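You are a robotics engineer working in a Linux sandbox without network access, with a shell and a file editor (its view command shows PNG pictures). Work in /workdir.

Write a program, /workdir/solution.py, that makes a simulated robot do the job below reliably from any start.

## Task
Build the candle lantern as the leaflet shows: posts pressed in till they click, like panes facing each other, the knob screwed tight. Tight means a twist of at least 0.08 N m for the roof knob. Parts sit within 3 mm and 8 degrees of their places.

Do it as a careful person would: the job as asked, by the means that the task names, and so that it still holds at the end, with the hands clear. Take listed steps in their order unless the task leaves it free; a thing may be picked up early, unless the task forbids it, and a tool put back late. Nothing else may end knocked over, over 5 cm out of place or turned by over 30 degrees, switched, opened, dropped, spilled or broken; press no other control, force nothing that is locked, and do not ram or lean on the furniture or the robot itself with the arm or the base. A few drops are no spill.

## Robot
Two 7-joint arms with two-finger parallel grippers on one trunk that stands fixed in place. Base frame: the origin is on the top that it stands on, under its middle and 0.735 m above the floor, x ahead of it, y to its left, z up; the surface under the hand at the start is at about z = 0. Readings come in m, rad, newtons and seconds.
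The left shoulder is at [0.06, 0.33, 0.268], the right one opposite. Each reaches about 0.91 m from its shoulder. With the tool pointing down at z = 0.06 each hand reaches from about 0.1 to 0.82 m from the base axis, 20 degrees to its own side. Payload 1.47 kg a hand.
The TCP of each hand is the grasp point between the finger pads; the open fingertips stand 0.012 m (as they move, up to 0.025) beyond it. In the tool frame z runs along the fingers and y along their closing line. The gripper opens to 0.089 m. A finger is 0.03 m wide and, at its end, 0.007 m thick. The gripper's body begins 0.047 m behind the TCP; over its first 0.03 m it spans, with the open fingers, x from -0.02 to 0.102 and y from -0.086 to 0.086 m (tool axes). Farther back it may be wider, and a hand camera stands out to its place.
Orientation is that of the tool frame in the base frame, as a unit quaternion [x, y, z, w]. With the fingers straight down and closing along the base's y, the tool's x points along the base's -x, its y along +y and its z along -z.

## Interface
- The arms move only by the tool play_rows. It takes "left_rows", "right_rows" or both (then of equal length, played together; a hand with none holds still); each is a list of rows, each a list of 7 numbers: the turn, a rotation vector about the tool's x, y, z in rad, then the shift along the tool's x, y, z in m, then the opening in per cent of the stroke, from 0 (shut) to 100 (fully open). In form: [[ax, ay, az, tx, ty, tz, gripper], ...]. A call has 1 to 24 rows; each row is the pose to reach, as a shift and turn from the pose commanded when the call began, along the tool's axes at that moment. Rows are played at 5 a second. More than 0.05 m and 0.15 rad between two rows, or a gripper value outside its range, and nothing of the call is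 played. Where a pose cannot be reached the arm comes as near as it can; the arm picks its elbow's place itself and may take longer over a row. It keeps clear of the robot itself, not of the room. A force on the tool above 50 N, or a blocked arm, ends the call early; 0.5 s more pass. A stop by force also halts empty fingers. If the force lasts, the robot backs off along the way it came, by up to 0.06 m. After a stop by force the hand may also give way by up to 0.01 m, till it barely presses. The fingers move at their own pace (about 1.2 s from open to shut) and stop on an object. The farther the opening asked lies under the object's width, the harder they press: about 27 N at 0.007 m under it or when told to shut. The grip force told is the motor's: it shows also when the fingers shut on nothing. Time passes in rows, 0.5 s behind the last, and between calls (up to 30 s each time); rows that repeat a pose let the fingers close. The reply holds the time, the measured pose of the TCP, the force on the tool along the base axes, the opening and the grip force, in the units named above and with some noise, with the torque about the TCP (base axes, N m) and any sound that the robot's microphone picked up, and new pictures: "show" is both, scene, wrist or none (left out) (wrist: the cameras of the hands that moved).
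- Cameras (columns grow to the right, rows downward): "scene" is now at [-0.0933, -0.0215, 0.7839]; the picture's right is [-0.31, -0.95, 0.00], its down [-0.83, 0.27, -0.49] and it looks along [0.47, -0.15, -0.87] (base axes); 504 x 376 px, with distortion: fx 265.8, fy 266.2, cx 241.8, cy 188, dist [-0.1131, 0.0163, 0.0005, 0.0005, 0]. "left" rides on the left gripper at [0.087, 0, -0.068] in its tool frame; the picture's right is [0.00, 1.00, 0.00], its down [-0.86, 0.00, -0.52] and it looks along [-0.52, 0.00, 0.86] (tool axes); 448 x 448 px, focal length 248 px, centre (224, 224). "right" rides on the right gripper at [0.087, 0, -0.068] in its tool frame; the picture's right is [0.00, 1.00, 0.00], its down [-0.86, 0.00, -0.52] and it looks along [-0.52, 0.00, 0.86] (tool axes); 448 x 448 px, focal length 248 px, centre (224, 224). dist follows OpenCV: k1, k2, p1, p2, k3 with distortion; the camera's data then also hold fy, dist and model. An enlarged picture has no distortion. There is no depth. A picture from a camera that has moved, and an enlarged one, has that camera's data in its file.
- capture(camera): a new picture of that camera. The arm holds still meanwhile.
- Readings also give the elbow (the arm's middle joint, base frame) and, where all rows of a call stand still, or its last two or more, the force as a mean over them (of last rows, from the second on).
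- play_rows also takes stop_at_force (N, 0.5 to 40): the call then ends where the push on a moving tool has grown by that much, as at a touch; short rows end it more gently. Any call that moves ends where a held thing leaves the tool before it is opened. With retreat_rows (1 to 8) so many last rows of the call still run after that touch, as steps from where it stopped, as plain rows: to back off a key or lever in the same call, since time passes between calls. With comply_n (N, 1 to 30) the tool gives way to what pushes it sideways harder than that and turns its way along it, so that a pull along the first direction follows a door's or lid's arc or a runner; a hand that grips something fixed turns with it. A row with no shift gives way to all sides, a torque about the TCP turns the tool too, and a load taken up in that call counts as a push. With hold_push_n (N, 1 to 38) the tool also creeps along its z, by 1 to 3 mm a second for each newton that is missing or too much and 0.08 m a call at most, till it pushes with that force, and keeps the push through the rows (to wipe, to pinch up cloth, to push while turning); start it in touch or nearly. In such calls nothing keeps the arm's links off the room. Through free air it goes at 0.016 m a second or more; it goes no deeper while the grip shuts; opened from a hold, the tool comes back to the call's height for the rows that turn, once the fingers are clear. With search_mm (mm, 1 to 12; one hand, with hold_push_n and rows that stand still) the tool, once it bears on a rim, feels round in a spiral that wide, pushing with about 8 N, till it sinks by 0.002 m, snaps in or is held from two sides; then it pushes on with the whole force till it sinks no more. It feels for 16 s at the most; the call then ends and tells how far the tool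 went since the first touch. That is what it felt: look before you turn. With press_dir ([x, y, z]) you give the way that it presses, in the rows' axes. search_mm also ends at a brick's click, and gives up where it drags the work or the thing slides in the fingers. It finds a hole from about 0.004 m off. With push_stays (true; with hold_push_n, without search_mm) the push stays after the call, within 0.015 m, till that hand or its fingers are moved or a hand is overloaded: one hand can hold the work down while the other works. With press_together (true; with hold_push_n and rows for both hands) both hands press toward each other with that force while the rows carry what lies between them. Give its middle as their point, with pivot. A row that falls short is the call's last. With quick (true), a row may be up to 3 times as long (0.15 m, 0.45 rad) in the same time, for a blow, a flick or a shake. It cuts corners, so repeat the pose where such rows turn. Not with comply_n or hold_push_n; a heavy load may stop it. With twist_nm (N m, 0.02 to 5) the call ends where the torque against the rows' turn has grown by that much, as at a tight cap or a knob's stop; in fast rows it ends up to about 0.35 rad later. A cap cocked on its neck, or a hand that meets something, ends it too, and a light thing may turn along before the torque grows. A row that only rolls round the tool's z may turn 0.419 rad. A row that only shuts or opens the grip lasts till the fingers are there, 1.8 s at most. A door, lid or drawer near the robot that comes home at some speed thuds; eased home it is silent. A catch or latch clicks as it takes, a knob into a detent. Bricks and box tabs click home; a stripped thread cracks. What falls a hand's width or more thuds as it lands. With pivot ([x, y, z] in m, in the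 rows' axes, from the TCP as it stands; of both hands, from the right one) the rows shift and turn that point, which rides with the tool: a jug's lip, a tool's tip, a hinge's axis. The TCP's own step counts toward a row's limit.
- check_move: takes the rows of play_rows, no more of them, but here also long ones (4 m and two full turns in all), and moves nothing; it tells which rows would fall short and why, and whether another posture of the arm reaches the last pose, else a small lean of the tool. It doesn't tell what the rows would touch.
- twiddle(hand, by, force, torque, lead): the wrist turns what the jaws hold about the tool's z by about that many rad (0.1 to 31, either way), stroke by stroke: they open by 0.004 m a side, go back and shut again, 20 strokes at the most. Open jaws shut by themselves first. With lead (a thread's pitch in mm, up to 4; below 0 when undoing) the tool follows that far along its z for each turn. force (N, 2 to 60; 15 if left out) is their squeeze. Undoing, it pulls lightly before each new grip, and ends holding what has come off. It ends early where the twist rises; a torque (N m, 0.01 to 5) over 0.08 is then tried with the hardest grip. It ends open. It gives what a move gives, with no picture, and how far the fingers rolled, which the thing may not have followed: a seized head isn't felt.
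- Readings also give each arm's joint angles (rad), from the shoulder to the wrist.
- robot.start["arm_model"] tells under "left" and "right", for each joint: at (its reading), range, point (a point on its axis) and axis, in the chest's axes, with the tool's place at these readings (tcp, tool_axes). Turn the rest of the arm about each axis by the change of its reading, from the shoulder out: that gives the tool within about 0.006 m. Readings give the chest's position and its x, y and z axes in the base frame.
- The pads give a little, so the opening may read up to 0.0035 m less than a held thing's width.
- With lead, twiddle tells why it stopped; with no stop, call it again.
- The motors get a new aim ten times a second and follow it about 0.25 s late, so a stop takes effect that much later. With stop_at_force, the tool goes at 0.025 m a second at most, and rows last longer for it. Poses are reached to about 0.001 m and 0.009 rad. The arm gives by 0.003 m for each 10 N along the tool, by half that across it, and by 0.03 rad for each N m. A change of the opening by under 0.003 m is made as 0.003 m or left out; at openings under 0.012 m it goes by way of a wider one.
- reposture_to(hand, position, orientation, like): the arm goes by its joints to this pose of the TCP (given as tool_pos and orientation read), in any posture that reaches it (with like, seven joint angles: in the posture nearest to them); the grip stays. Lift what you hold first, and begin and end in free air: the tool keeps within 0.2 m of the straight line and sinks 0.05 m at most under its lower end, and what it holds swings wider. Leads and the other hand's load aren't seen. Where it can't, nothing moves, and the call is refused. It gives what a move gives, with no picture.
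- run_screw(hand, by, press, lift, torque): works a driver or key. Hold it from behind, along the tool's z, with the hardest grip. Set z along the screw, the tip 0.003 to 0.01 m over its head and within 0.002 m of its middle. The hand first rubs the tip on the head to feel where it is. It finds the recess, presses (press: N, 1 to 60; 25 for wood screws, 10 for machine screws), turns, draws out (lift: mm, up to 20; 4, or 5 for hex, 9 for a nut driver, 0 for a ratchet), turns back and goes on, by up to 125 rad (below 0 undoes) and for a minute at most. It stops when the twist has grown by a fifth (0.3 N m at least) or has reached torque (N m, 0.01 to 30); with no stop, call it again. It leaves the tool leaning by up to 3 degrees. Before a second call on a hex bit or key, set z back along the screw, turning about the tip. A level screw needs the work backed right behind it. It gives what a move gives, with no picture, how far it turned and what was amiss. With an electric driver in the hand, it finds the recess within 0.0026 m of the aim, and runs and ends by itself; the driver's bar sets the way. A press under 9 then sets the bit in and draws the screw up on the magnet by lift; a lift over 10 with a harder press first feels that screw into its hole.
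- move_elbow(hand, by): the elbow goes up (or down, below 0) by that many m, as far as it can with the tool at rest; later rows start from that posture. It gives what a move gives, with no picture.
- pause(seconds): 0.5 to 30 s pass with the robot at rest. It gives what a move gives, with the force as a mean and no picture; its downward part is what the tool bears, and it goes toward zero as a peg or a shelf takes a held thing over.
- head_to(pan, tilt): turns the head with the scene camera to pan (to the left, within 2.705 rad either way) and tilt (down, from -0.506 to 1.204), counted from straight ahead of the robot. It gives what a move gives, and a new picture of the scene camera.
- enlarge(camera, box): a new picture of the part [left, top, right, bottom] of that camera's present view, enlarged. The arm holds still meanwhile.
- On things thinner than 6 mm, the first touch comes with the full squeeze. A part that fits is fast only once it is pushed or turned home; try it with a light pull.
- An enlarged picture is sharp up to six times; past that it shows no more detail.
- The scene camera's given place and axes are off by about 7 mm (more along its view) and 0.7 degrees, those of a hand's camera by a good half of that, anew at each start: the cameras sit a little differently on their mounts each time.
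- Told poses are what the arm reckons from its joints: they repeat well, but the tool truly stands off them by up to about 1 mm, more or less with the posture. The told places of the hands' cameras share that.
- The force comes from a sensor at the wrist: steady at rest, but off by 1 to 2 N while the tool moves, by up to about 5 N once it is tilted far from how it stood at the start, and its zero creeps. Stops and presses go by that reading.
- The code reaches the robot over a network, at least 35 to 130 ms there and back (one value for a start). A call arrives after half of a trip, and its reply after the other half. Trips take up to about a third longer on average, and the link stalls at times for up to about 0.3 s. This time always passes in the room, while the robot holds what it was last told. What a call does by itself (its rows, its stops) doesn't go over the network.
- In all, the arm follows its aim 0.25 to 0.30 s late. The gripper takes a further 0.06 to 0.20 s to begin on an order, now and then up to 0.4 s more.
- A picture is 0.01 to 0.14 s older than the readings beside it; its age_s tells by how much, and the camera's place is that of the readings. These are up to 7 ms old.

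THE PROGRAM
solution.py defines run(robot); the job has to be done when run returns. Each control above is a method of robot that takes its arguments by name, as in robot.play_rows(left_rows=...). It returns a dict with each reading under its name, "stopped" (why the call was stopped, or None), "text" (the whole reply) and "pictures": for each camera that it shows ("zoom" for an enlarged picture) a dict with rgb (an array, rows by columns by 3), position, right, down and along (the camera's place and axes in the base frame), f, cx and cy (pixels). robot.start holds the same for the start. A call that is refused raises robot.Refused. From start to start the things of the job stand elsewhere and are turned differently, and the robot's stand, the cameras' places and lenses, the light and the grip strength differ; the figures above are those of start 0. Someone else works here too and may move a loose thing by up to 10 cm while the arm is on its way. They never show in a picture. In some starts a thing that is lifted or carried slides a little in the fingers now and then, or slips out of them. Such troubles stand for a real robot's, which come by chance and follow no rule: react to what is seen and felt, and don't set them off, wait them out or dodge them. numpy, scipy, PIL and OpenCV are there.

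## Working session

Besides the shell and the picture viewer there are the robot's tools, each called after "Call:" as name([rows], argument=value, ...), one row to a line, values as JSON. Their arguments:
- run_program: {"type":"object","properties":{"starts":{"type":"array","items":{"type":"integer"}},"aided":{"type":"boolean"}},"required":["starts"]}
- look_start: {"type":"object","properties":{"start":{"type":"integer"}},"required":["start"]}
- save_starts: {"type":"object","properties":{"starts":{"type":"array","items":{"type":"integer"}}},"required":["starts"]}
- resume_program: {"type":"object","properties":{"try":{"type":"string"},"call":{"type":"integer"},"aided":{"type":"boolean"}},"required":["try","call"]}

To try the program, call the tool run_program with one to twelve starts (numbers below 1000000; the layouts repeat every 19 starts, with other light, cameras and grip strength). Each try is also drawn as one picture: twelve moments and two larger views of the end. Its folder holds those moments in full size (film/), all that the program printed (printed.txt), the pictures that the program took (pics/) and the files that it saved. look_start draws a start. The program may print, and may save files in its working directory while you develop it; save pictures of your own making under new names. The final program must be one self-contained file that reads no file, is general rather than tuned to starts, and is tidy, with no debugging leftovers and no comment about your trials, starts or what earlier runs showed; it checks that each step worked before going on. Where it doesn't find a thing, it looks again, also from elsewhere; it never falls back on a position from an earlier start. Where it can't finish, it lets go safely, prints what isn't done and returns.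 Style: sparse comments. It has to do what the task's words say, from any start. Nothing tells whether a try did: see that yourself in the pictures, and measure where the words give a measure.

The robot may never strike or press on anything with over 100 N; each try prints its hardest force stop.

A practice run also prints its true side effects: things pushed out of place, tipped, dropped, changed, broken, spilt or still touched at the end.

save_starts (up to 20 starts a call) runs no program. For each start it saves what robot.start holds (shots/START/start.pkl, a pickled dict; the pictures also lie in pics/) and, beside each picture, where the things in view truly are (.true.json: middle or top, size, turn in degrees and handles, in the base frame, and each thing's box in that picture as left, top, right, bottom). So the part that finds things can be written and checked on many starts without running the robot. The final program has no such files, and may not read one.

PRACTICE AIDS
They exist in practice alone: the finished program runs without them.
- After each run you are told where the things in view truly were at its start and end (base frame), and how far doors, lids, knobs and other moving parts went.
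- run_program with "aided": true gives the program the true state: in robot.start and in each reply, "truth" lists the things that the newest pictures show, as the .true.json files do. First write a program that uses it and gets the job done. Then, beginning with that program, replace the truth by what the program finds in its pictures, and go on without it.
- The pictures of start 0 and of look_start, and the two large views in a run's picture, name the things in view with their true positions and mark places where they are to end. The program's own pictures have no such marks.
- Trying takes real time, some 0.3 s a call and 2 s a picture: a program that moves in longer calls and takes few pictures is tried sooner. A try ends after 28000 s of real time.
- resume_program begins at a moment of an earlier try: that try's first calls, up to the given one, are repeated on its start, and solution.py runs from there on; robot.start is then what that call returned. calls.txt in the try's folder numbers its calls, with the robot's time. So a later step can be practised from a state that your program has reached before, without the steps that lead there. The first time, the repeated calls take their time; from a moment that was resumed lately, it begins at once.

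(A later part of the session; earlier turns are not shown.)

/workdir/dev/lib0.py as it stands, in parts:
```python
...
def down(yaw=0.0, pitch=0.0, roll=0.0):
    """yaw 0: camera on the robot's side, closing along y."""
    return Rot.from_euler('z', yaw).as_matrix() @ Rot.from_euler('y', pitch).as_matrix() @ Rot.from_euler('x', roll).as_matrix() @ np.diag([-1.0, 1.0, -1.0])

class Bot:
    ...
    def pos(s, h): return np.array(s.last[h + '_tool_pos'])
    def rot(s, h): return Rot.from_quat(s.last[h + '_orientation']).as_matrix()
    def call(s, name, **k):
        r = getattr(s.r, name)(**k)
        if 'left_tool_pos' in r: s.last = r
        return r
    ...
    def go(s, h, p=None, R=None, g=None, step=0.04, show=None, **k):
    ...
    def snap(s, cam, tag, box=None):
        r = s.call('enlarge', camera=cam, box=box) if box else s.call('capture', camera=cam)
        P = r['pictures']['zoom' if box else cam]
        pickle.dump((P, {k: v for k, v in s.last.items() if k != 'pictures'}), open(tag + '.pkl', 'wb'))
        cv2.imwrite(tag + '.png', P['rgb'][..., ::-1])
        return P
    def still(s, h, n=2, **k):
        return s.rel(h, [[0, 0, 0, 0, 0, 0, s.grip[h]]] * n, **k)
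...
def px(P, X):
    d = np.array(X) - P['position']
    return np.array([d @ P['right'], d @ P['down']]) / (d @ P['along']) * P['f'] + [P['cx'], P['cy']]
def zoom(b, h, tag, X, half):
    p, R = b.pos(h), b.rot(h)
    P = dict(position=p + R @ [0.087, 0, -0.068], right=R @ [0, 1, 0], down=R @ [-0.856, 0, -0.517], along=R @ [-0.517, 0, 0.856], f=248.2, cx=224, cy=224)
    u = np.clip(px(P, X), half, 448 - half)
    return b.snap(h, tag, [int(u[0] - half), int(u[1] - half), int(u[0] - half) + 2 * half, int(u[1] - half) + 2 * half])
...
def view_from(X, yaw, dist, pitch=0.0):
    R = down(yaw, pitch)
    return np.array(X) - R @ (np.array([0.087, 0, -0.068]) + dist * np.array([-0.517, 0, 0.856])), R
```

```bash
mkdir -p /workdir/src && cd /workdir/src && cat > a_geometry.py <<'EOF'
"""Builds the candle lantern: candle, posts, orange panes, white panes, roof, knob."""
import itertools

import cv2
import numpy as np
from scipy.optimize import minimize
from scipy.spatial import ConvexHull
from scipy.spatial.transform import Rotation

MM = 0.001
QUARTER = np.pi / 2
UP = np.array([0.0, 0.0, 1.0])
CORNERS = ((1, 1), (1, -1), (-1, 1), (-1, -1))


# ---------------------------------------------------------------- poses

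def turn(vector):
    return cv2.Rodrigues(np.array(vector, float))[0]


def rotvec(matrix):
    return Rotation.from_matrix(matrix).as_rotvec()


def pose(position=(0, 0, 0), rotation=None):
    T = np.eye(4)
    T[:3, 3] = position
    if rotation is not None:
        T[:3, :3] = rotation
    return T


def spin(x=0.0, y=0.0, z=0.0):
    return pose(rotation=turn([x, y, z]))


def flat(position, yaw=0.0):
    return pose(position, turn([0, 0, yaw]))


def inverse(T):
    return pose(-T[:3, :3].T @ T[:3, 3], T[:3, :3].T)


def carry(T, points):
    return np.asarray(points) @ T[:3, :3].T + T[:3, 3]


def shifted(T, by):
    return pose(T[:3, 3] + by, T[:3, :3])


def raised(T, by):
    return shifted(T, UP * by)


def nudged(T, step, about=(0, 0, 0)):
    """T shifted by step[:3] and turned by step[3:] about its own point `about`, in the outer axes."""
    R = turn(step[3:6]) @ T[:3, :3]
    return pose(carry(T, about) + step[:3] - R @ about, R)


def yaw_of(T):
    return np.arctan2(T[1, 0] - T[0, 1], T[0, 0] + T[1, 1])


def tilt_of(T):
    return np.arccos(np.clip(T[2, 2], -1, 1))


def wrap(angle, period=2 * np.pi):
    return (angle + period / 2) % period - period / 2


def norm(v, axis=-1):
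    return np.linalg.norm(v, axis=axis)


def unit(v):
    return v / np.maximum(norm(v)[..., None], 1e-12)


# ---------------------------------------------------------------- shapes

class Solid:
    """A convex body with its faces' planes and its edges."""

    def __init__(self, points, colour=None):
        self.points, self.colour = np.array(points, float), colour
        hull = ConvexHull(self.points)
        self.planes = hull.equations[np.unique(hull.equations.round(5), axis=0, return_index=True)[1]]
        self.edges = []
        for i, (corners, neighbours) in enumerate(zip(hull.simplices, hull.neighbors)):
            for k, j in enumerate(neighbours):
                a, b = hull.equations[i, :3], hull.equations[j, :3]
                if i < j and a @ b < 0.9999:
                    self.edges.append((*self.points[np.delete(corners, k)], a, b, a @ b < 0.8))


def square(half, z, at=(0, 0)):
    hx, hy = np.broadcast_to(half, 2)
    return [MM * np.array([at[0] + i * hx, at[1] + j * hy, z]) for i, j in ((1, 1), (-1, 1), (-1, -1), (1, -1))]


def circle(radius, z, at=(0, 0), sides=32):
    angles = np.arange(sides) * 2 * np.pi / sides
    return [MM * np.array([at[0] + radius * np.cos(a), at[1] + radius * np.sin(a), z]) for a in angles]


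def block(x, y, z, colour=None):
    return Solid(MM * np.array(list(itertools.product(x, y, z))), colour)


def lathe(profile, colour=None, sides=32):
    return Solid([p for radius, z in profile for p in circle(radius, z, sides=sides)], colour)


def marking(loop, normal=UP):
    return [(a, b, normal, normal, True) for a, b in zip(loop, loop[1:] + loop[:1])]


class Shape:
    """Solids plus lines drawn on them, with sample points along all edges."""

    def __init__(self, solids, markings=(), spacing=2 * MM, bulk=None):
        self.solids = solids
        self.bulk = bulk or solids
        self.points = np.vstack([s.points for s in solids])
        self.middle = (self.points.min(0) + self.points.max(0)) / 2
        self.radius = norm(self.points - self.middle).max()
        samples = []
        for a, b, n1, n2, crease in [e for s in solids for e in s.edges] + list(markings):
            count = int(np.clip(round(norm(b - a) / spacing), 1, 40))
            for t in (np.arange(count) + 0.5) / count:
                samples.append((a + t * (b - a), unit(b - a), n1, n2, crease))
        self.at, self.tangent, self.n1, self.n2, self.crease = map(np.array, zip(*samples))
        self.skin = np.vstack([self.at[::max(1, len(self.at) // 150)], self.points[::max(1, len(self.points) // 60)]])


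def blocked(eye, points, solids, grow):
    """Which sight lines from the eye to the points cross one of the solids."""
    hit = np.zeros(len(points), bool)
    for solid in solids:
        start = solid.planes[:, :3] @ eye + solid.planes[:, 3] - grow
        rate = (points - eye) @ solid.planes[:, :3].T
        rate[np.abs(rate) < 1e-12] = 1e-12
        t = -start / rate
        enter = np.where(rate < 0, t, 0).max(1, initial=0)
        hit |= enter < np.where(rate > 0, t, 1).min(1, initial=1)
    return hit


def distance_to(points, solids):
    return np.min([(points @ s.planes[:, :3].T + s.planes[:, 3]).max(-1) for s in solids], axis=0)


EOF
cat > b_parts.py <<'EOF'
# The kit, in mm; each part's origin is the middle of its underside.
PITCH = 42
BASE_TOP, RING_TOP = 20, 25
TENON, SHOULDER, POST_TOP = 12, 112, 120
PANE_HALF, PANE_TOP = 37, 99
CANDLE_RADIUS, CANDLE_TOP = 19, 15
ROOF_PLATE, CHIMNEY_FOOT, CHIMNEY_TOP, STUD_TOP = 8, 26, 43, 52
KNOB_RADIUS, KNOB_NECK, KNOB_TOP = 14, 13, 31

BASE = Shape(
    [block((-60, 60), (-60, 60), (0, BASE_TOP), "brown")],
    [e for i, j in CORNERS for e in marking(square(6.7, BASE_TOP, (i * PITCH, j * PITCH)))]
    + marking(circle(23.5, RING_TOP, sides=48)) + marking(circle(20.7, RING_TOP, sides=48)),
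    spacing=3 * MM)
POST = Shape(
    [Solid(square(4, 0) + square(5, 1) + square(5, TENON), "brown"),
     lathe(((3, SHOULDER), (3, SHOULDER + 4), (1.5, POST_TOP)), "brass", 16),
     block((-4.6, 4.6), (-4.6, 4.6), (TENON, SHOULDER), "brown")]
    + [Solid(square(3.45, TENON, at) + square(3.45, SHOULDER - 4, at) + square(2.3, SHOULDER, at), "brown")
       for at in 5.55 * np.array(CORNERS)],
    spacing=3 * MM, bulk=[block((-9, 9), (-9, 9), (0, POST_TOP))])
PANES = {colour: Shape([block((-PANE_HALF, PANE_HALF), (-1.5, 1.5), (0, PANE_TOP), colour)])
         for colour in ("orange", "white")}
CANDLE = Shape([lathe(((CANDLE_RADIUS, 0), (CANDLE_RADIUS, CANDLE_TOP)), "metal", 48)])
ROOF = Shape(
    [block((-60, 60), (-60, 60), (0, ROOF_PLATE), "brown"),
     Solid(square(36, ROOF_PLATE) + square(15, CHIMNEY_FOOT), "brass"),
     lathe(((14, CHIMNEY_FOOT), (14, CHIMNEY_TOP)), "brass"),
     lathe(((3, CHIMNEY_TOP), (3, STUD_TOP)), "brass", 16)],
    [e for i, j in CORNERS for e in marking(circle(3.7, ROOF_PLATE, (i * PITCH, j * PITCH), 12))],
    spacing=3 * MM)
KNOB = Shape([lathe(((10, 0), (10, KNOB_NECK)), "brown"),
              lathe(((KNOB_RADIUS, KNOB_NECK), (KNOB_RADIUS, 26), (11, 29), (6, 30.5), (1, KNOB_TOP)), "brown")])


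EOF
cat > c_vision.py <<'EOF'
# ---------------------------------------------------------------- pictures

class View:
    """A picture with its camera; `mount` is the camera's shared correction, in its own axes."""

    def __init__(self, picture, mount, tool=None, gripper=None):
        self.rgb = np.asarray(picture["rgb"])
        axes = np.array([picture[k] for k in ("right", "down", "along")], float).T
        self.told = pose(picture["position"], Rotation.from_matrix(axes).as_matrix())
        self.mount, self.tool = mount, tool
        self.f = float(picture["f"])
        self.centre = np.array([picture["cx"], picture["cy"]], float) - 0.5
        self.size = np.array(self.rgb.shape[1::-1])
        self.log = cv2.GaussianBlur(np.log(self.rgb.astype(np.float32) + 12), (0, 0), 0.7)
        self.covers = [(gripper, tool)] if gripper else []

    @property
    def camera(self):
        return self.told @ self.mount

    def pixel(self, local):
        return local[..., :2] / np.maximum(local[..., 2:], 1e-3) * self.f + self.centre

    def project(self, points):
        return self.pixel(carry(inverse(self.camera), points))

    def contains(self, pixels, margin=0):
        return ((pixels >= margin) & (pixels <= self.size - 1 - margin)).all(-1)

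    def on_level(self, pixels, z):
        camera = self.camera
        rays = np.insert((np.asarray(pixels, float) - self.centre) / self.f, 2, 1, -1) @ camera[:3, :3].T
        return camera[:3, 3] + rays * (z - camera[2, 3]) / np.minimum(rays[..., 2:], -0.05)


def visible_edges(view, shape, T, camera, others):
    eye = carry(inverse(T), camera[:3, 3])
    sight = unit(eye - shape.at)
    facing1, facing2 = (sight * shape.n1).sum(1) > 0, (sight * shape.n2).sum(1) > 0
    local = carry(inverse(camera) @ T, shape.at)
    index = np.flatnonzero(((facing1 != facing2) | (facing1 & shape.crease)) & (local[:, 2] > 0.02)
                           & view.contains(view.pixel(local), 3)
                           & (np.abs((sight * shape.tangent).sum(1)) < 0.985))
    index = index[~blocked(eye, shape.at[index], shape.solids, -0.05 * MM)]
    for other, place in view.covers + list(others):
        to_other = inverse(place) @ T
        points = shape.at[index] + 1.5 * MM * sight[index]
        index = index[~blocked(carry(to_other, eye), carry(to_other, points), other.solids, 0.4 * MM)]
    return index


def edge_peaks(view, pixels, normals, reach, count=6):
    """The strongest colour steps along each normal: their offsets in pixels and strengths from 0 to 1."""
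    steps = np.arange(-reach - 2, reach + 3)
    line = pixels[:, None] + steps[None, :, None] * normals[:, None]
    along = normals[:, None, ::-1] * [1, -1]
    profile = 0
    for side in (-3, -1.5, 0, 1.5, 3):
        grid = (line + side * along).astype(np.float32)
        profile = profile + cv2.remap(view.log, grid, None, cv2.INTER_LINEAR, borderMode=cv2.BORDER_REPLICATE) / 5
    step = profile[:, 2:] - profile[:, :-2]
    light = step.mean(-1, keepdims=True)
    slope = np.sqrt(light[..., 0] ** 2 + 4 * ((step - light) ** 2).sum(-1))
    before, here, after = slope[:, :-2], slope[:, 1:-1], slope[:, 2:]
    floor = max(0.06, 3 * np.percentile(slope, 30))
    strength = np.where((here >= before) & (here > after), here ** 2 / (here ** 2 + floor ** 2), 0)
    offset = steps[2:-2] + 0.5 * (before - after) / np.minimum(before - 2 * here + after, -1e-9)
    best = np.argsort(-strength * (1 - 0.3 * np.abs(steps[2:-2]) / reach), axis=1)[:, :count]
    return np.take_along_axis(offset, best, 1), np.take_along_axis(strength, best, 1)


def fit_edges(views, shape, place, sigma, others=(), rounds=3, starts=40):
    """Finds the parameters that lay the shape's edges on the pictures' edges.

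    place(x, view) gives the shape's pose and the camera's; x is 0 +- sigma beforehand.
    Returns x and the share of the edges that the pictures bear out.
    """
    sigma = np.array(sigma, float)
    size = len(sigma)
    x, support = np.zeros(size), 0.0
    random = np.random.default_rng(0)
    for spread in [1.0, 0.3, 0.1, 0.05, 0.05][:rounds]:
        rows = []
        for view in views:
            T, camera = place(x * sigma, view)
            index = visible_edges(view, shape, T, camera, others)
            if len(index) == 0:
                continue
            at, M = shape.at[index], inverse(camera) @ T
            pixels = view.pixel(carry(M, at))
            normals = unit(view.pixel(carry(M, at + 1e-4 * shape.tangent[index])) - pixels)[:, ::-1] * [1, -1]
            slopes = []
            for step in 0.01 * np.eye(size):
                T, camera = place((x + step) * sigma, view)
                slopes.append(((view.pixel(carry(inverse(camera) @ T, at)) - pixels) * normals).sum(1) / 0.01)
            J = np.array(slopes).T
            reach = int(np.clip(2.5 * spread * np.percentile(norm(J), 80), 5, 70))
            blur = np.maximum(0.7, 0.12 * MM * view.f / carry(M, at)[:, 2])
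            rows.append((J, blur, *edge_peaks(view, pixels, normals, reach)))
        if sum(len(r[0]) for r in rows) < 4:
            return x * sigma, 0.0
        J, blur, offset, strength = (np.concatenate(r).astype(np.float32) for r in zip(*rows))
        trust = min(1.0, 60 / len(J))
        steps = random.normal(size=(starts if spread > 0.2 else 6, size)) * spread
        steps[0] = 0
        pairs = (J[:, :, None] * J[:, None, :]).reshape(len(J), -1)
        for wide in (0.3, 0.2, 0.14, 0.1, 0.07, 0.04, 0.02, 0.01, 0, 0):
            width = blur + wide * spread * norm(J)
            miss = (offset - (steps.astype(np.float32) @ J.T)[..., None]) / width[:, None]
            match = strength / (1 + miss ** 2 / 2) ** 2
            nearest = match.argmax(-1)
            weight = match.max(-1) * trust / width ** 2
            target = offset[np.arange(len(J)), nearest]
            system = (weight @ pairs).reshape(-1, size, size) + np.eye(size)
            steps = np.linalg.solve(system, ((weight * target) @ J - x)[..., None])[..., 0]
        score = match.max(-1).sum(1) * trust - ((x + steps) ** 2).sum(1) / 2
        best = score.argmax()
        x, support = x + steps[best], float(match[best].max(-1).mean())
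    return x * sigma, support


def refine(views, shape, T, sigma, others=(), **options):
    """The pose near T that the pictures show; sigma is its doubt in mm and degrees."""
    doubt = np.r_[np.array(sigma[:3]) * MM, np.radians(sigma[3:])]
    x, support = fit_edges(views, shape, lambda x, view: (nudged(T, x, shape.middle), view.camera),
                           doubt + 1e-6, others, **options)
    return nudged(T, x, shape.middle), support


EOF
cat > ../dev/dv.py <<'EOF'
"""dev helpers: load the sources and pictures, draw overlays"""
import glob, pickle, os, time
exec(''.join(open(f).read() for f in sorted(glob.glob('/workdir/src/[a-z]_*.py'))))
np.set_printoptions(precision=4, suppress=True, linewidth=170)
def toolpose(r,h): return pose(r[h+'_tool_pos'], Rotation.from_quat(r[h+'_orientation']).as_matrix())
def load(f, mount=None, h='right'):
    P, r = pickle.load(open('/workdir/runs/'+f+'.pkl' if not f.startswith('/') else f,'rb'))
    g = fingers(r[h+'_width']) if 'fingers' in globals() and h!='scene' else None
    v = View(P, np.eye(4) if mount is None else mount, toolpose(r,h) if h!='scene' else None, g); v.r=r
    return v
def overlay(v, items, others=(), k=2, gamma=0.65, col=(0,255,255)):
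    im = cv2.resize((255*(v.rgb/255.)**gamma).astype(np.uint8), None, fx=k, fy=k, interpolation=cv2.INTER_CUBIC).copy()
    for shape,T in items:
        idx = visible_edges(v, shape, T, v.camera, others)
        for u in v.project(carry(T, shape.at[idx])):
            cv2.circle(im, tuple(np.round(((u+.5)*k-.5)*8).astype(int)), 8, col, -1, cv2.LINE_AA, 3)
    return im
def save(ims, name='a', cols=2):
    H=max(i.shape[0] for i in ims); W=max(i.shape[1] for i in ims); rows=(len(ims)+cols-1)//cols
    o=np.zeros((rows*H,cols*W,3),np.uint8)
    for n,i in enumerate(ims): o[n//cols*H:n//cols*H+i.shape[0], n%cols*W:n%cols*W+i.shape[1]]=i
    cv2.imwrite(f'/workdir/v/{name}.png', o[...,::-1])
def show(T): return 'p %s rv %s' % (np.round(T[:3,3]*1000,2), np.round(np.degrees(rotvec(T[:3,:3])),2))
EOF
cat > ../dev/t1.py <<'EOF'
from dv import *
V=[load('005_start1/cal%d'%i) for i in range(8)]
B=flat([0.46,-0.03,0.009])
def calib(V,dims=False):
    def place(x,v): return nudged(B,np.r_[x[:3],0,0,x[3]]), v.told@pose(x[4:7],turn(x[7:10]))
    t=time.time(); x,s=fit_edges(V,BASE,place,[.003,.003,.003,.02]+[.004]*3+[.007]*3,rounds=4); print(x*1000,s,time.time()-t)
    return x
x=calib(V); calib(V[:4]); calib(V[4:]); calib([V[0],V[2],V[5]]); calib([V[0],V[1],V[2],V[6]])
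M=pose(x[4:7],turn(x[7:10])); np.save('M1.npy',M)
for v in V:
    v.mount=M; T,s=refine([v],BASE,B,[2,2,2,.5,.5,1]); T2,s2=refine([v],BASE,B,[2,2,0,0,0,1]); print(show(T),round(s,2),'|',show(T2),round(s2,2))
save([overlay(v,[(BASE,refine([v],BASE,B,[2,2,2,.5,.5,1])[0])]) for v in (V[0],V[5])])
EOF
cd ../dev; python3 t1.py
```

```text
[-0.1115  0.6272  0.3965  0.3645  3.0005 -2.723   0.2732 -3.8734 -1.2102  0.4336] 0.4571877121925354 0.308978796005249
[-0.1048  0.6285  0.761   2.208   2.6451 -2.5345 -0.2471 -3.8804  0.3003 -0.6888] 0.4804510474205017 0.1561887264251709
[-0.1316  0.5968  0.2953  0.3037  2.5004 -2.0591  0.9828 -1.6442  0.1402  0.5533] 0.4405060112476349 0.14135360717773438
[ 0.0541  0.5396  1.0627  0.0557  2.7892 -1.9782 -0.2236 -2.6512 -0.363   0.7025] 0.4810974597930908 0.11891984939575195
[-0.0349  0.5861  0.3821  1.0284  2.8394 -2.3956  0.1726 -2.8412 -0.4395  0.2749] 0.4870558977127075 0.16629576683044434
p [459.75 -29.55   9.69] rv [-0.06  0.08  0.01] 0.52 | p [460.14 -29.48   9.  ] rv [-0.   -0.    0.02] 0.45
p [459.84 -29.41   9.1 ] rv [ 0.16 -0.22  0.1 ] 0.57 | p [459.81 -29.54   9.  ] rv [ 0.   -0.    0.05] 0.54
p [459.61 -29.43   9.12] rv [ 0.04 -0.45  0.05] 0.53 | p [459.87 -29.42   9.  ] rv [-0.    0.    0.06] 0.48
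p [459.84 -29.48   9.66] rv [-0.39  0.1   0.01] 0.54 | p [459.96 -29.09   9.  ] rv [-0.    0.   -0.04] 0.46
p [459.65 -29.58  10.29] rv [0.16 0.11 0.01] 0.45 | p [459.74 -29.55   9.  ] rv [ 0.    0.   -0.08] 0.41
p [460.06 -29.11  10.14] rv [ 0.07 -0.01 -0.03] 0.48 | p [460.13 -29.14   9.  ] rv [-0.    0.   -0.02] 0.43
p [459.89 -29.31  10.1 ] rv [ 0.09 -0.09  0.04] 0.5 | p [460.03 -29.31   9.  ] rv [-0.   -0.   -0.02] 0.42
p [460.01 -29.43   9.21] rv [-0.05 -0.06 -0.04] 0.49 | p [460.2  -29.42   9.  ] rv [-0.   -0.   -0.04] 0.5
```

View /workdir/v/a.png

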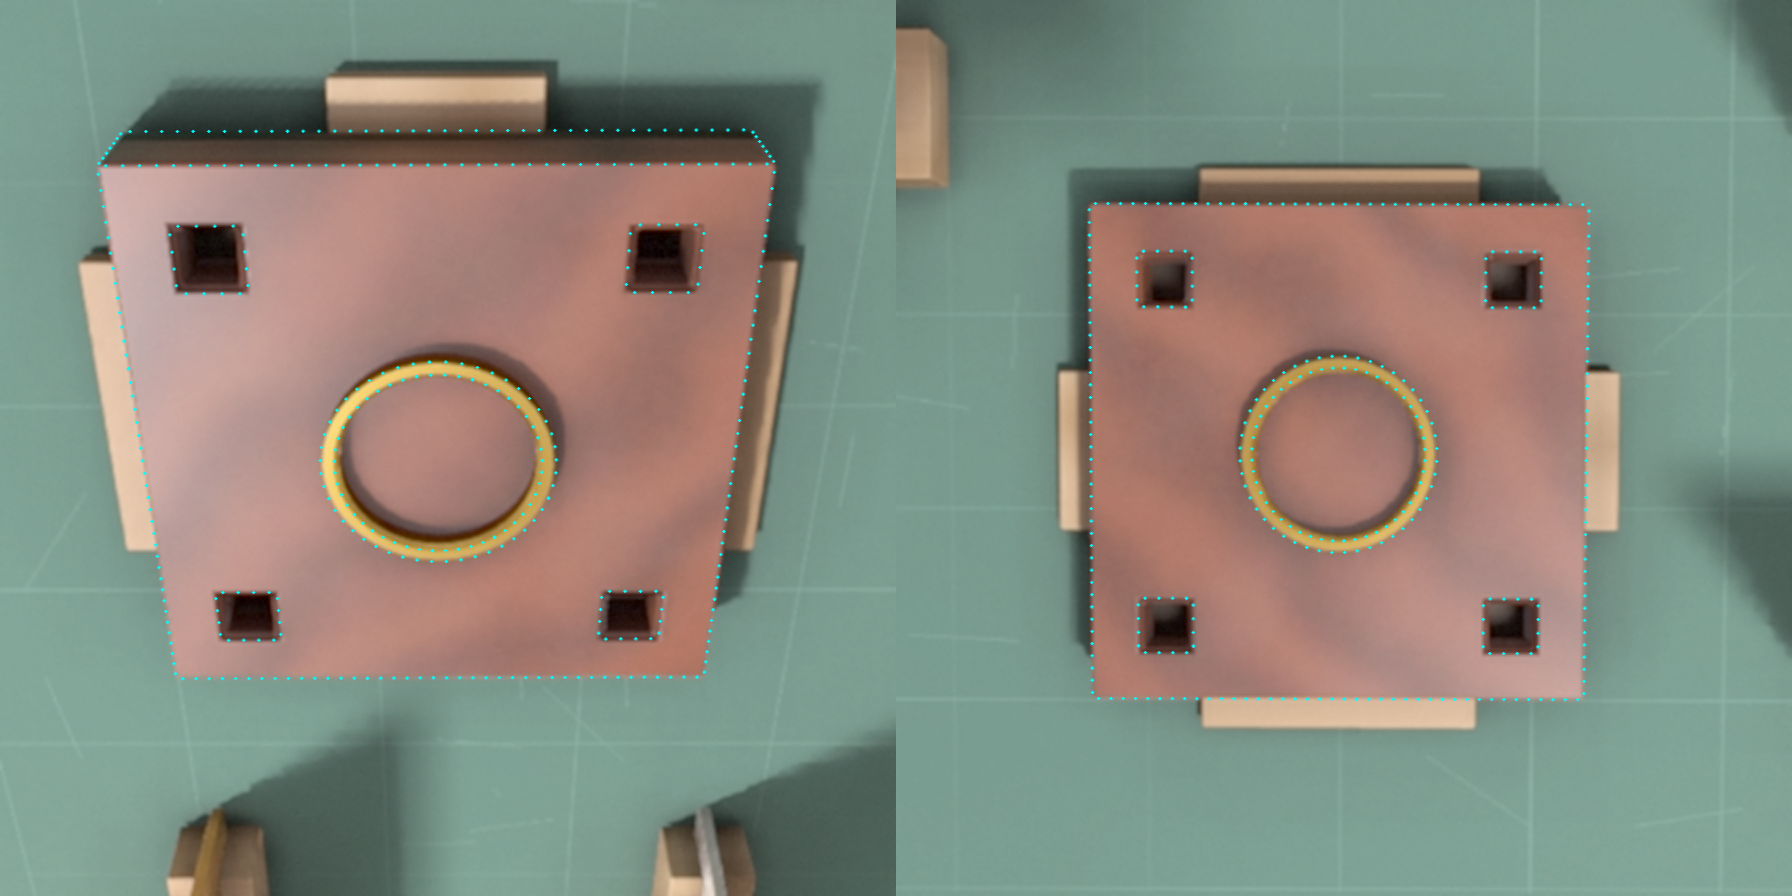

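```bash
cd /workdir/src && python3 - <<'EOF'
s=open('c_vision.py').read()
s=s.replace("self.log = cv2.GaussianBlur(np.log(self.rgb.astype(np.float32) + 12), (0, 0), 0.7)","self.soft = cv2.GaussianBlur(self.rgb.astype(np.float32), (0, 0), 0.7)")
s=s.replace("cv2.remap(view.log,","cv2.remap(view.soft,")
s=s.replace("""    floor = max(0.06, 3 * np.percentile(slope, 30))
    strength = np.where((here >= before) & (here > after), here ** 2 / (here ** 2 + floor ** 2), 0)
""","""    floor = np.maximum(0.05 * (profile[:, 2:-2].mean(-1) + 12), 2.5 * np.percentile(slope, 30))
    strength = np.where((here >= before) & (here > after), here ** 2 / (here ** 2 + floor ** 2), 0)
""")
open('c_vision.py','w').write(s)
EOF
cd ../dev; cat > pfit.py <<'EOF'
from dv import *
from scipy.optimize import least_squares
def collect(v,shape,T,others=(),reach=5):
    idx=visible_edges(v,shape,T,v.camera,others); at=carry(T,shape.at[idx]); px=v.project(at)
    n=unit(v.project(carry(T,shape.at[idx]+1e-4*shape.tangent[idx]))-px)[:,::-1]*[1,-1]
    o,s=edge_peaks(v,px,n,reach); k=(s*np.exp(-o**2/(reach**2))).argmax(1); o=o[np.arange(len(o)),k]; s=s[np.arange(len(s)),k]
    g=s>0.4
    return idx[g],px[g]+n[g]*o[g,None],n[g]
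EOF
cat > t2.py <<'EOF'
from pfit import *
M=np.load('M1.npy'); V=[load('005_start1/cal%d'%i,M) for i in range(8)]
B=flat([0.46,-0.0294,0.0094])
D=[collect(v,BASE,refine([v],BASE,B,[2,2,2,.5,.5,1])[0],reach=3) for v in V]
at=BASE.at; r=np.hypot(at[:,0],at[:,1]); out=np.abs(at[:,:2]).max(1)>0.0599; ringo=np.abs(r-0.0235)<3e-4; ringi=np.abs(r-0.0207)<3e-4; sock=~out&~ringo&~ringi
def res(x,free):
    x=x*free; o=[]
    A=at.copy(); A[out,:2]*=1+x[14]/0.06; A[ringo,:2]*=1+x[15]/.0235; A[ringi,:2]*=1+x[16]/.0207; A[ringo|ringi,2]+=x[17]
    c=np.sign(A[sock,:2])*0.042; A[sock,:2]=c*(1+x[18]/.042)+(A[sock,:2]-c)*(1+x[19]/.0067)
    for k,(v,(i,u,n)) in enumerate(zip(V,D)):
        T=nudged(B,np.r_[x[:3]+x[20+3*k:23+3*k],0,0,x[3]]); C=v.told@pose(x[4:7],turn(x[7:10]))
        L=carry(inverse(C)@T,A[i]); q=L[:,:2]/L[:,2:]; q=q*(1+x[10]+x[13]*(q**2).sum(1,keepdims=True))+x[11:13]
        o.append(((q*v.f+v.centre-u)*n).sum(1))
    return np.r_[np.concatenate(o),x[20:]*3000]
for name,fr in (('rigid',[]),('dims',[15,16,17,18,19]),('dims+view',list(range(15,44))),('+f',[10]+list(range(15,44))),('+f,c',[10,11,12]+list(range(15,44))),('+k1',[10,11,12,13]+list(range(15,44))),('+size',[10,11,12,13,14]+list(range(15,18))+list(range(19,44)))):
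    free=np.zeros(44); free[:10]=1; free[fr]=1
    r=least_squares(lambda x:np.r_[res(x,free),x*(1-free)],np.zeros(44),loss='cauchy',f_scale=0.3,x_scale=1e-3)
    print(name,'cost %.1f'%r.cost,'med %.3f'%np.median(np.abs(r.fun[:-68]))); print(np.round(r.x[:20]*1000,2))
print(np.round(r.x[20:].reshape(-1,3)*1000,2).T)
EOF
python3 t2.py
```

```text
rigid cost 163.4 med 0.414
[-0.13 -0.06 -0.32 -5.12  3.82 -3.01  0.49 -4.61 -4.28  5.29  0.    0.    0.    0.    0.    0.    0.    0.    0.    0.  ]
dims cost 117.9 med 0.309
[-0.12 -0.07 -0.28 -4.29  3.69 -2.83  0.45 -4.   -3.78  4.68 -0.    0.   -0.   -0.    0.   -0.47 -0.36 -0.3   0.16  0.1 ]
dims+view cost 93.6 med 0.206
[-0.16 -0.14 -0.24 -1.31  3.58 -2.79  0.54 -3.57 -3.35  1.74 -0.    0.   -0.    0.   -0.   -0.47 -0.41 -0.19  0.18  0.11]
+f cost 93.6 med 0.207
[-0.16 -0.13 -0.25 -1.33  3.58 -2.77  0.79 -3.5  -3.35  1.77 -0.97 -0.   -0.   -0.   -0.   -0.46 -0.41 -0.2   0.18  0.11]
+f,c cost 92.9 med 0.206
[ -0.15  -0.15   1.02  -1.29   3.57  -2.26   2.1    2.5   -3.47   1.73 -10.5   -0.12  -6.24  -0.    -0.    -0.47  -0.4   -0.2    0.18   0.11]
+k1 cost 92.8 med 0.204
[-0.15 -0.15  1.02 -1.34  3.58 -2.24  1.86  2.35 -3.57  1.77 -9.95 -0.18 -6.05  4.87  0.   -0.46 -0.4  -0.2   0.18  0.11]
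+size cost 93.6 med 0.206
[ -0.16  -0.15   0.23  -1.35   3.57  -2.75   3.97   2.69  -3.5    1.78 -10.85  -0.11  -6.4    2.73  -0.24  -0.56  -0.48  -0.23   0.     0.08]
[[-0.01  0.   -0.03  0.04 -0.04  0.1  -0.01 -0.66]
 [ 0.01 -0.09  0.02 -0.08  0.03  0.52  0.14 -0.03]
 [-0.27 -1.09 -0.66 -0.22  0.69  0.64  0.02  0.06]]<string>:302: RuntimeWarning: overflow encountered in square
```

```bash
cd /workdir/src && sed -i 's/square(6.7, BASE_TOP/square(6.8, BASE_TOP/; s/circle(23.5, RING_TOP/circle(23, RING_TOP/; s/circle(20.7, RING_TOP/circle(20.3, RING_TOP/' b_parts.py && sed -i 's/^import itertools/import functools\nimport itertools/' a_geometry.py && cat >> b_parts.py <<'EOF'
# The gripper, in its tool frame.
STROKE = 0.0887
PALM = 0.047
LENS = pose((0.087, 0, -0.068), np.array([[0, 1, 0], [-0.856, 0, -0.517], [-0.517, 0, 0.856]]).T)


def tip_reach(width):
    """How far the fingertips stand beyond the TCP at this opening."""
    return np.sqrt(0.055 ** 2 - (0.0355 - (STROKE - width) / 2) ** 2) - 0.030


@functools.lru_cache(None)
def gripper_shape(millimetres):
    y, z = millimetres / 2, tip_reach(millimetres * MM) / MM
    solids = [Solid(square((22, 50), -47) + square((32, 54), -100) + square((38, 48), -155))]
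    for s in (1, -1):
        solids += [block((-15, 15), (s * y, s * (y + 7)), (z - 50, z)),
                   block((-15, 15), (s * y, s * (y + 13)), (z - 50, z - 10)),
                   Solid(square((17, 9), z - 42, (0, s * (y + 8))) + square((17, 12), z - 62, (0, s * (y + 10)))
                         + square((10, 6), z - 76, (0, s * (y + 38))) + square((10, 6), -75, (0, s * 40)))]
    return Shape(solids, spacing=5 * MM)


def fingers(width):
    return gripper_shape(int(round(np.clip(width, 0, STROKE) / MM)))


EOF
cd ../dev; cat > t3.py <<'EOF'
from dv import *
V=[load('005_start1/cal%d'%i) for i in range(8)]
B=flat([0.46,-0.03,0.009])
def place(x,v): return nudged(B,np.r_[x[:3],0,0,x[3]]), v.told@pose(x[4:7],turn(x[7:10]))
x,s=fit_edges(V,BASE,place,[.003,.003,.003,.02]+[.004]*3+[.007]*3,rounds=4); print(x*1000,s)
M=pose(x[4:7],turn(x[7:10])); np.save('M1.npy',M)
ims=[]
for f in ('005_start1/held','006_start1/pane0_1','004_start1/r'):
    v=load(f,M); g=v.covers; v.covers=[]; ims.append(overlay(v,g,k=1.35))
def one(fs,shape,T,sg,k=1.35,others=()):
    vs=[load(f,M) for f in fs]; T,s=refine(vs,shape,T,sg,others,rounds=4); print(fs,show(T),s)
    return [overlay(v,[(shape,T)],k=k) for v in vs]
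ims+=one(['004_start1/r_top','004_start1/r_all'],ROOF,flat([0.2,-0.08,0.009]),[2,2,1,0,0,1])
ims+=one(['006_start1/knob0'],KNOB,flat([0.359,0.186,0.0]),[2,2,0,0,0,0])
ims+=one(['004_start1/q_top','004_start1/p_top'],POST,flat([0.34,0.055,0.011]),[1,1,1,.5,.5,1])
ims+=one(['005_start1/candle0'],CANDLE,flat([0.207,0.115,0.009]),[2,2,0,0,0,0])
save(ims,cols=3)
EOF
python3 t3.py
```

```text
[-0.0845  0.519   0.1401  0.1294  3.2518 -2.2735  0.4822 -2.1722 -2.1927  0.6479] 0.6167997717857361
['004_start1/r_top', '004_start1/r_all'] p [199.91 -79.98  10.11] rv [0.   0.   0.05] 0.5205240845680237
['006_start1/knob0'] p [358.72 187.4   -0.  ] rv [-0. -0.  0.] 0.3428076505661011
['004_start1/q_top', '004_start1/p_top'] p [339.51  55.57  11.93] rv [ 0.16  0.25 -0.72] 0.45523661375045776
['005_start1/candle0'] p [207.23 114.28   9.  ] rv [ 0. -0. -0.] 0.36210963129997253<string>:330: RuntimeWarning: overflow encountered in square
```

View /workdir/v/a.png

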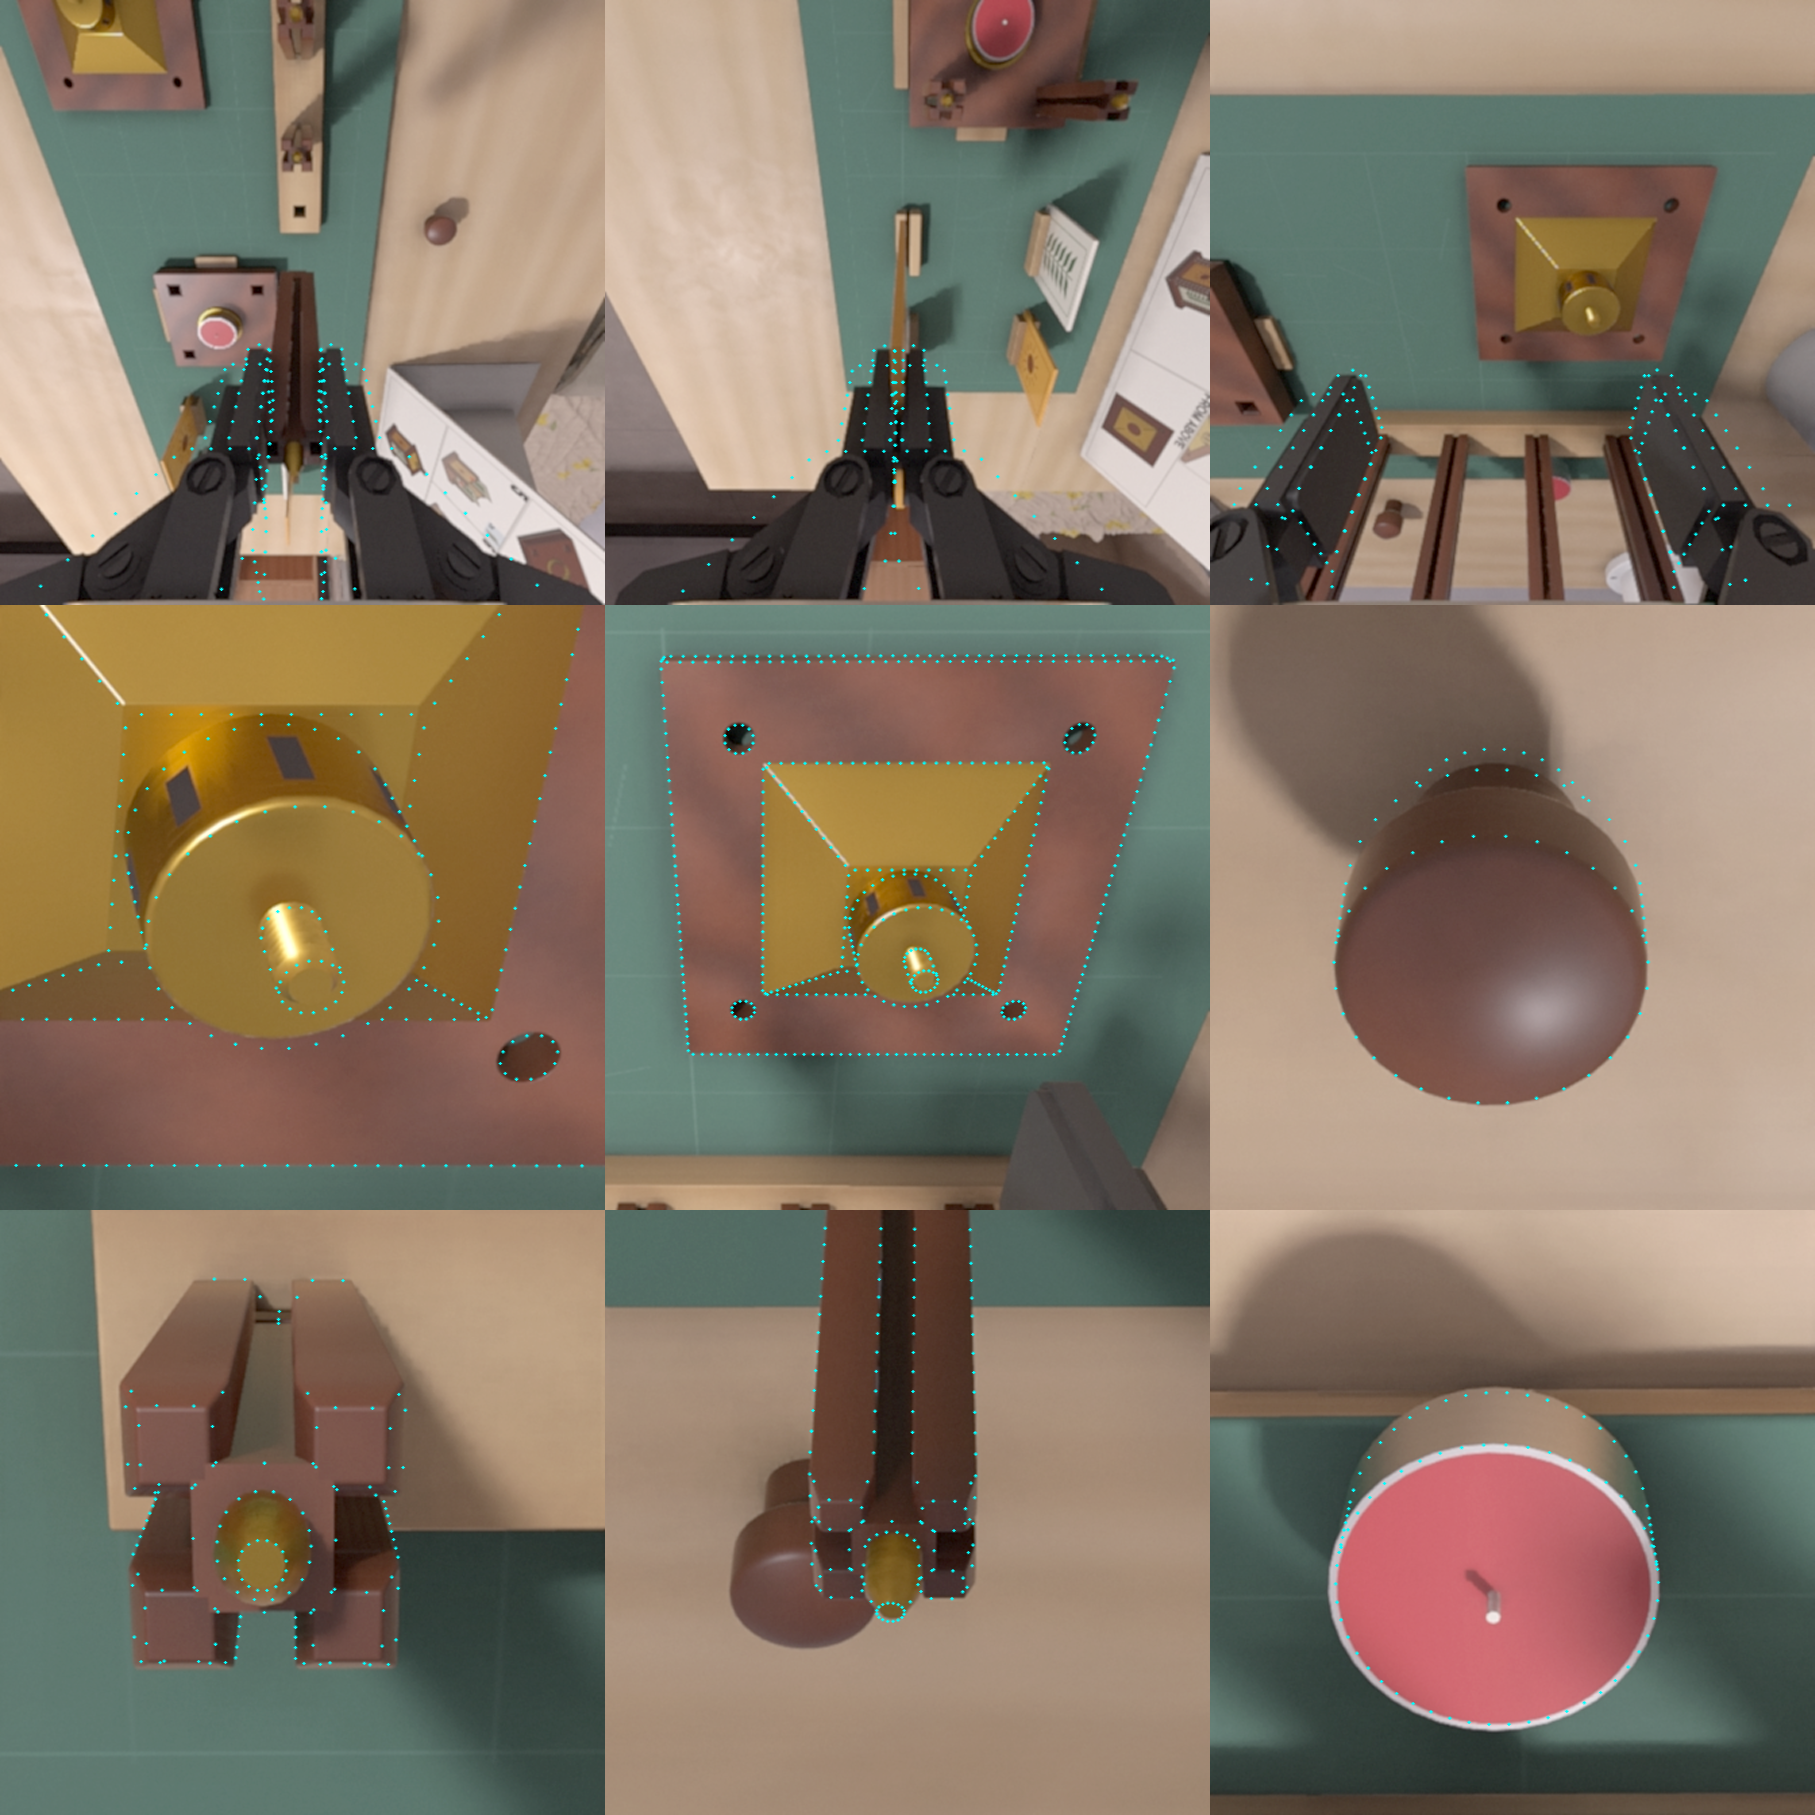

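```bash
cd /workdir/dev && cat > e7.py <<'EOF'
def run(robot):
    b = Bot(robot); h = 'right'
    b.go('left', [0.27, 0.45, 0.33])
    def shots(name, X, half, L):
        for k, (yaw, dist, pitch) in enumerate(L):
            p, R = view_from(X, yaw, dist, pitch)
            b.go(h, [*b.pos(h)[:2], max(0.2, b.pos(h)[2])])
            cur = np.arctan2(-b.rot(h)[0, 1], b.rot(h)[1, 1]); cur = cur - 2 * np.pi if cur > 0.5 else cur
            if abs(cur - yaw) > 2.5: b.go(h, [0.4, -0.05, 0.25], down((cur + yaw) / 2))
            b.go(h, [p[0], p[1], max(0.2, p[2])], R); b.go(h, p, R); b.still(h)
            zoom(b, h, '%s%d' % (name, k), X, half)
            if name in ('post', 'pane'): zoom(b, h, '%sb%d' % (name, k), np.array(X) - [0, 0, 0.06], 80)
    shots('roof', [0.2, -0.08, 0.035], 80, [(-1.2, 0.25, 0), (-2.2, 0.25, 0.4), (-3.3, 0.25, -0.4), (-4.2, 0.25, 0)])
    shots('knob', [0.359, 0.186, 0.015], 38, [(-4.2, 0.17, 0.1), (-3.3, 0.17, -0.4), (-2.2, 0.17, 0.4), (-1.2, 0.17, -0.4), (-1.6, 0.17, -0.6)])
    shots('candle', [0.207, 0.115, 0.02], 38, [(-1.6, 0.22, -0.5), (-1.6, 0.26, 0.5), (-2.8, 0.26, 0), (-0.5, 0.26, 0)])
    shots('post', [0.34, 0.055, 0.12], 38, [(-0.5, 0.17, 0), (-1.6, 0.17, 0.5), (-1.6, 0.17, -0.4), (-3.0, 0.17, -0.3), (-4.0, 0.17, 0)])
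    shots('pane', [0.62, -0.092, 0.108], 60, [(-4.5, 0.17, 0), (-1.6, 0.17, 0), (-0.8, 0.17, -0.2), (0, 0.17, 0)])
    for k, (p, R) in enumerate((([0.45, 0.15, 0.33], down(0, -0.3)), ([0.55, 0.0, 0.33], down(0.45, -0.3)), ([0.3, 0.0, 0.35], down(-1.57, 0.5)), ([0.6, -0.05, 0.3], down(-1.57, 0.3)))):
        b.go(h, p, R); b.still(h); b.snap(h, 'wide%d' % k)
    b.go(h, [0.3, -0.35, 0.35], down(-0.5)); b.snap('scene', 'scene0'); b.snap('scene', 'scene1', [130, 40, 330, 300])
    print(b.call('check_move', right_rows=[[0, 0, 0, -0.3, 0, 0, 100], [0, 0, 0, -0.6, 0.2, 0, 100]]))
EOF
cat lib0.py e7.py > ../solution.py
```

```text
(no output)
```

Call:
run_program(starts=[1])

```text
start 1: the program ran to its end; ended at 145 s after 137 calls; force stops 0; side effects: none; picture: runs/009_start1/film.png
truly, at the start (base frame, m): red candle middle [0.207, 0.115, 0.018], turned -81.0 degrees; orange lantern pane middle [0.62, -0.092, 0.059], turned 0.0 degrees; orange lantern pane middle [0.735, 0.038, 0.059], turned 0.0 degrees; white lantern pane middle [0.735, -0.092, 0.059], turned 0.0 degrees; white lantern pane middle [0.62, 0.038, 0.059], turned 0.0 degrees; lantern roof middle [0.2, -0.08, 0.035], turned 0.0 degrees; lantern post middle [0.16, 0.055, 0.071], turned 0.0 degrees; lantern post middle [0.22, 0.055, 0.071], turned 0.0 degrees; lantern post middle [0.28, 0.055, 0.071], turned 0.0 degrees; lantern post middle [0.34, 0.055, 0.071], turned 0.0 degrees; roof knob middle [0.359, 0.186, 0.016], turned -4.0 degrees; lantern base middle [0.46, -0.03, 0.022], turned 0.0 degrees; green work board middle [0.46, -0.02, 0.014], turned 0.0 degrees; lantern leaflet middle [0.751, 0.265, 0.133], turned 1.0 degrees
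truly, at the end (base frame, m): red candle middle [0.207, 0.115, 0.018], turned -81.0 degrees; orange lantern pane middle [0.62, -0.092, 0.059], turned 0.0 degrees; orange lantern pane middle [0.735, 0.038, 0.059], turned 0.0 degrees; white lantern pane middle [0.735, -0.092, 0.059], turned 0.0 degrees; white lantern pane middle [0.62, 0.038, 0.059], turned 0.0 degrees; lantern roof middle [0.2, -0.08, 0.035], turned 0.0 degrees; lantern post middle [0.16, 0.055, 0.071], turned 0.0 degrees; lantern post middle [0.22, 0.055, 0.071], turned 0.0 degrees; lantern post middle [0.28, 0.055, 0.071], turned 0.0 degrees; lantern post middle [0.34, 0.055, 0.071], turned 0.0 degrees; roof knob middle [0.359, 0.186, 0.016], turned -4.0 degrees
STOP stopped in row 8 (right hand): the arm was blocked (upper arm on something outside); the commanded pose is now the measured one
STOP stopped in row 2 (right hand): the arm was blocked (upper arm on something outside); the commanded pose is now the measured one
STOP stopped in row 8 (right hand): the arm was blocked (upper arm on something outside); the commanded pose is now the measured one
REACH t=52.1 right [0.3486 0.2166 0.1999] F [0.5, -0.2, -0.6] M [-0.01, 0.05, -0.03] w 0.0887 0.1 ['right hand out of reach, approached as far as the arm can: row 2 (row 2: the arm is stretched; short by 0.008 m and 0.14 rad)', 'hardest press of base, trunk or arm so far: 46 N', 'stops so far: 3']
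REACH t=52.9 right [0.3489 0.2156 0.1951] F [0.4, 0.0, -0.2] M [-0.01, 0.06, -0.05] w 0.0887 0.1 ['right hand out of reach, approached as far as the arm can: row 1 (row 1: the arm is stretched; short by 0.027 m and 0.087 rad)', 'hardest press of base, trunk or arm so far: 46 N', 'stops so far: 3']
{'stopped': None, 'text': 'right hand would fall short: row 2 (row 2: the arm is stretched; short by 0.248 m and 0.0 rad; no clear posture reaches the last pose from here)', 'right hand would fall short': 'row 2 (row 2: the arm is stretched; short by 0.248 m and 0.0 rad; no clear posture reaches the last pose from here)', 'pictures': {}}
```

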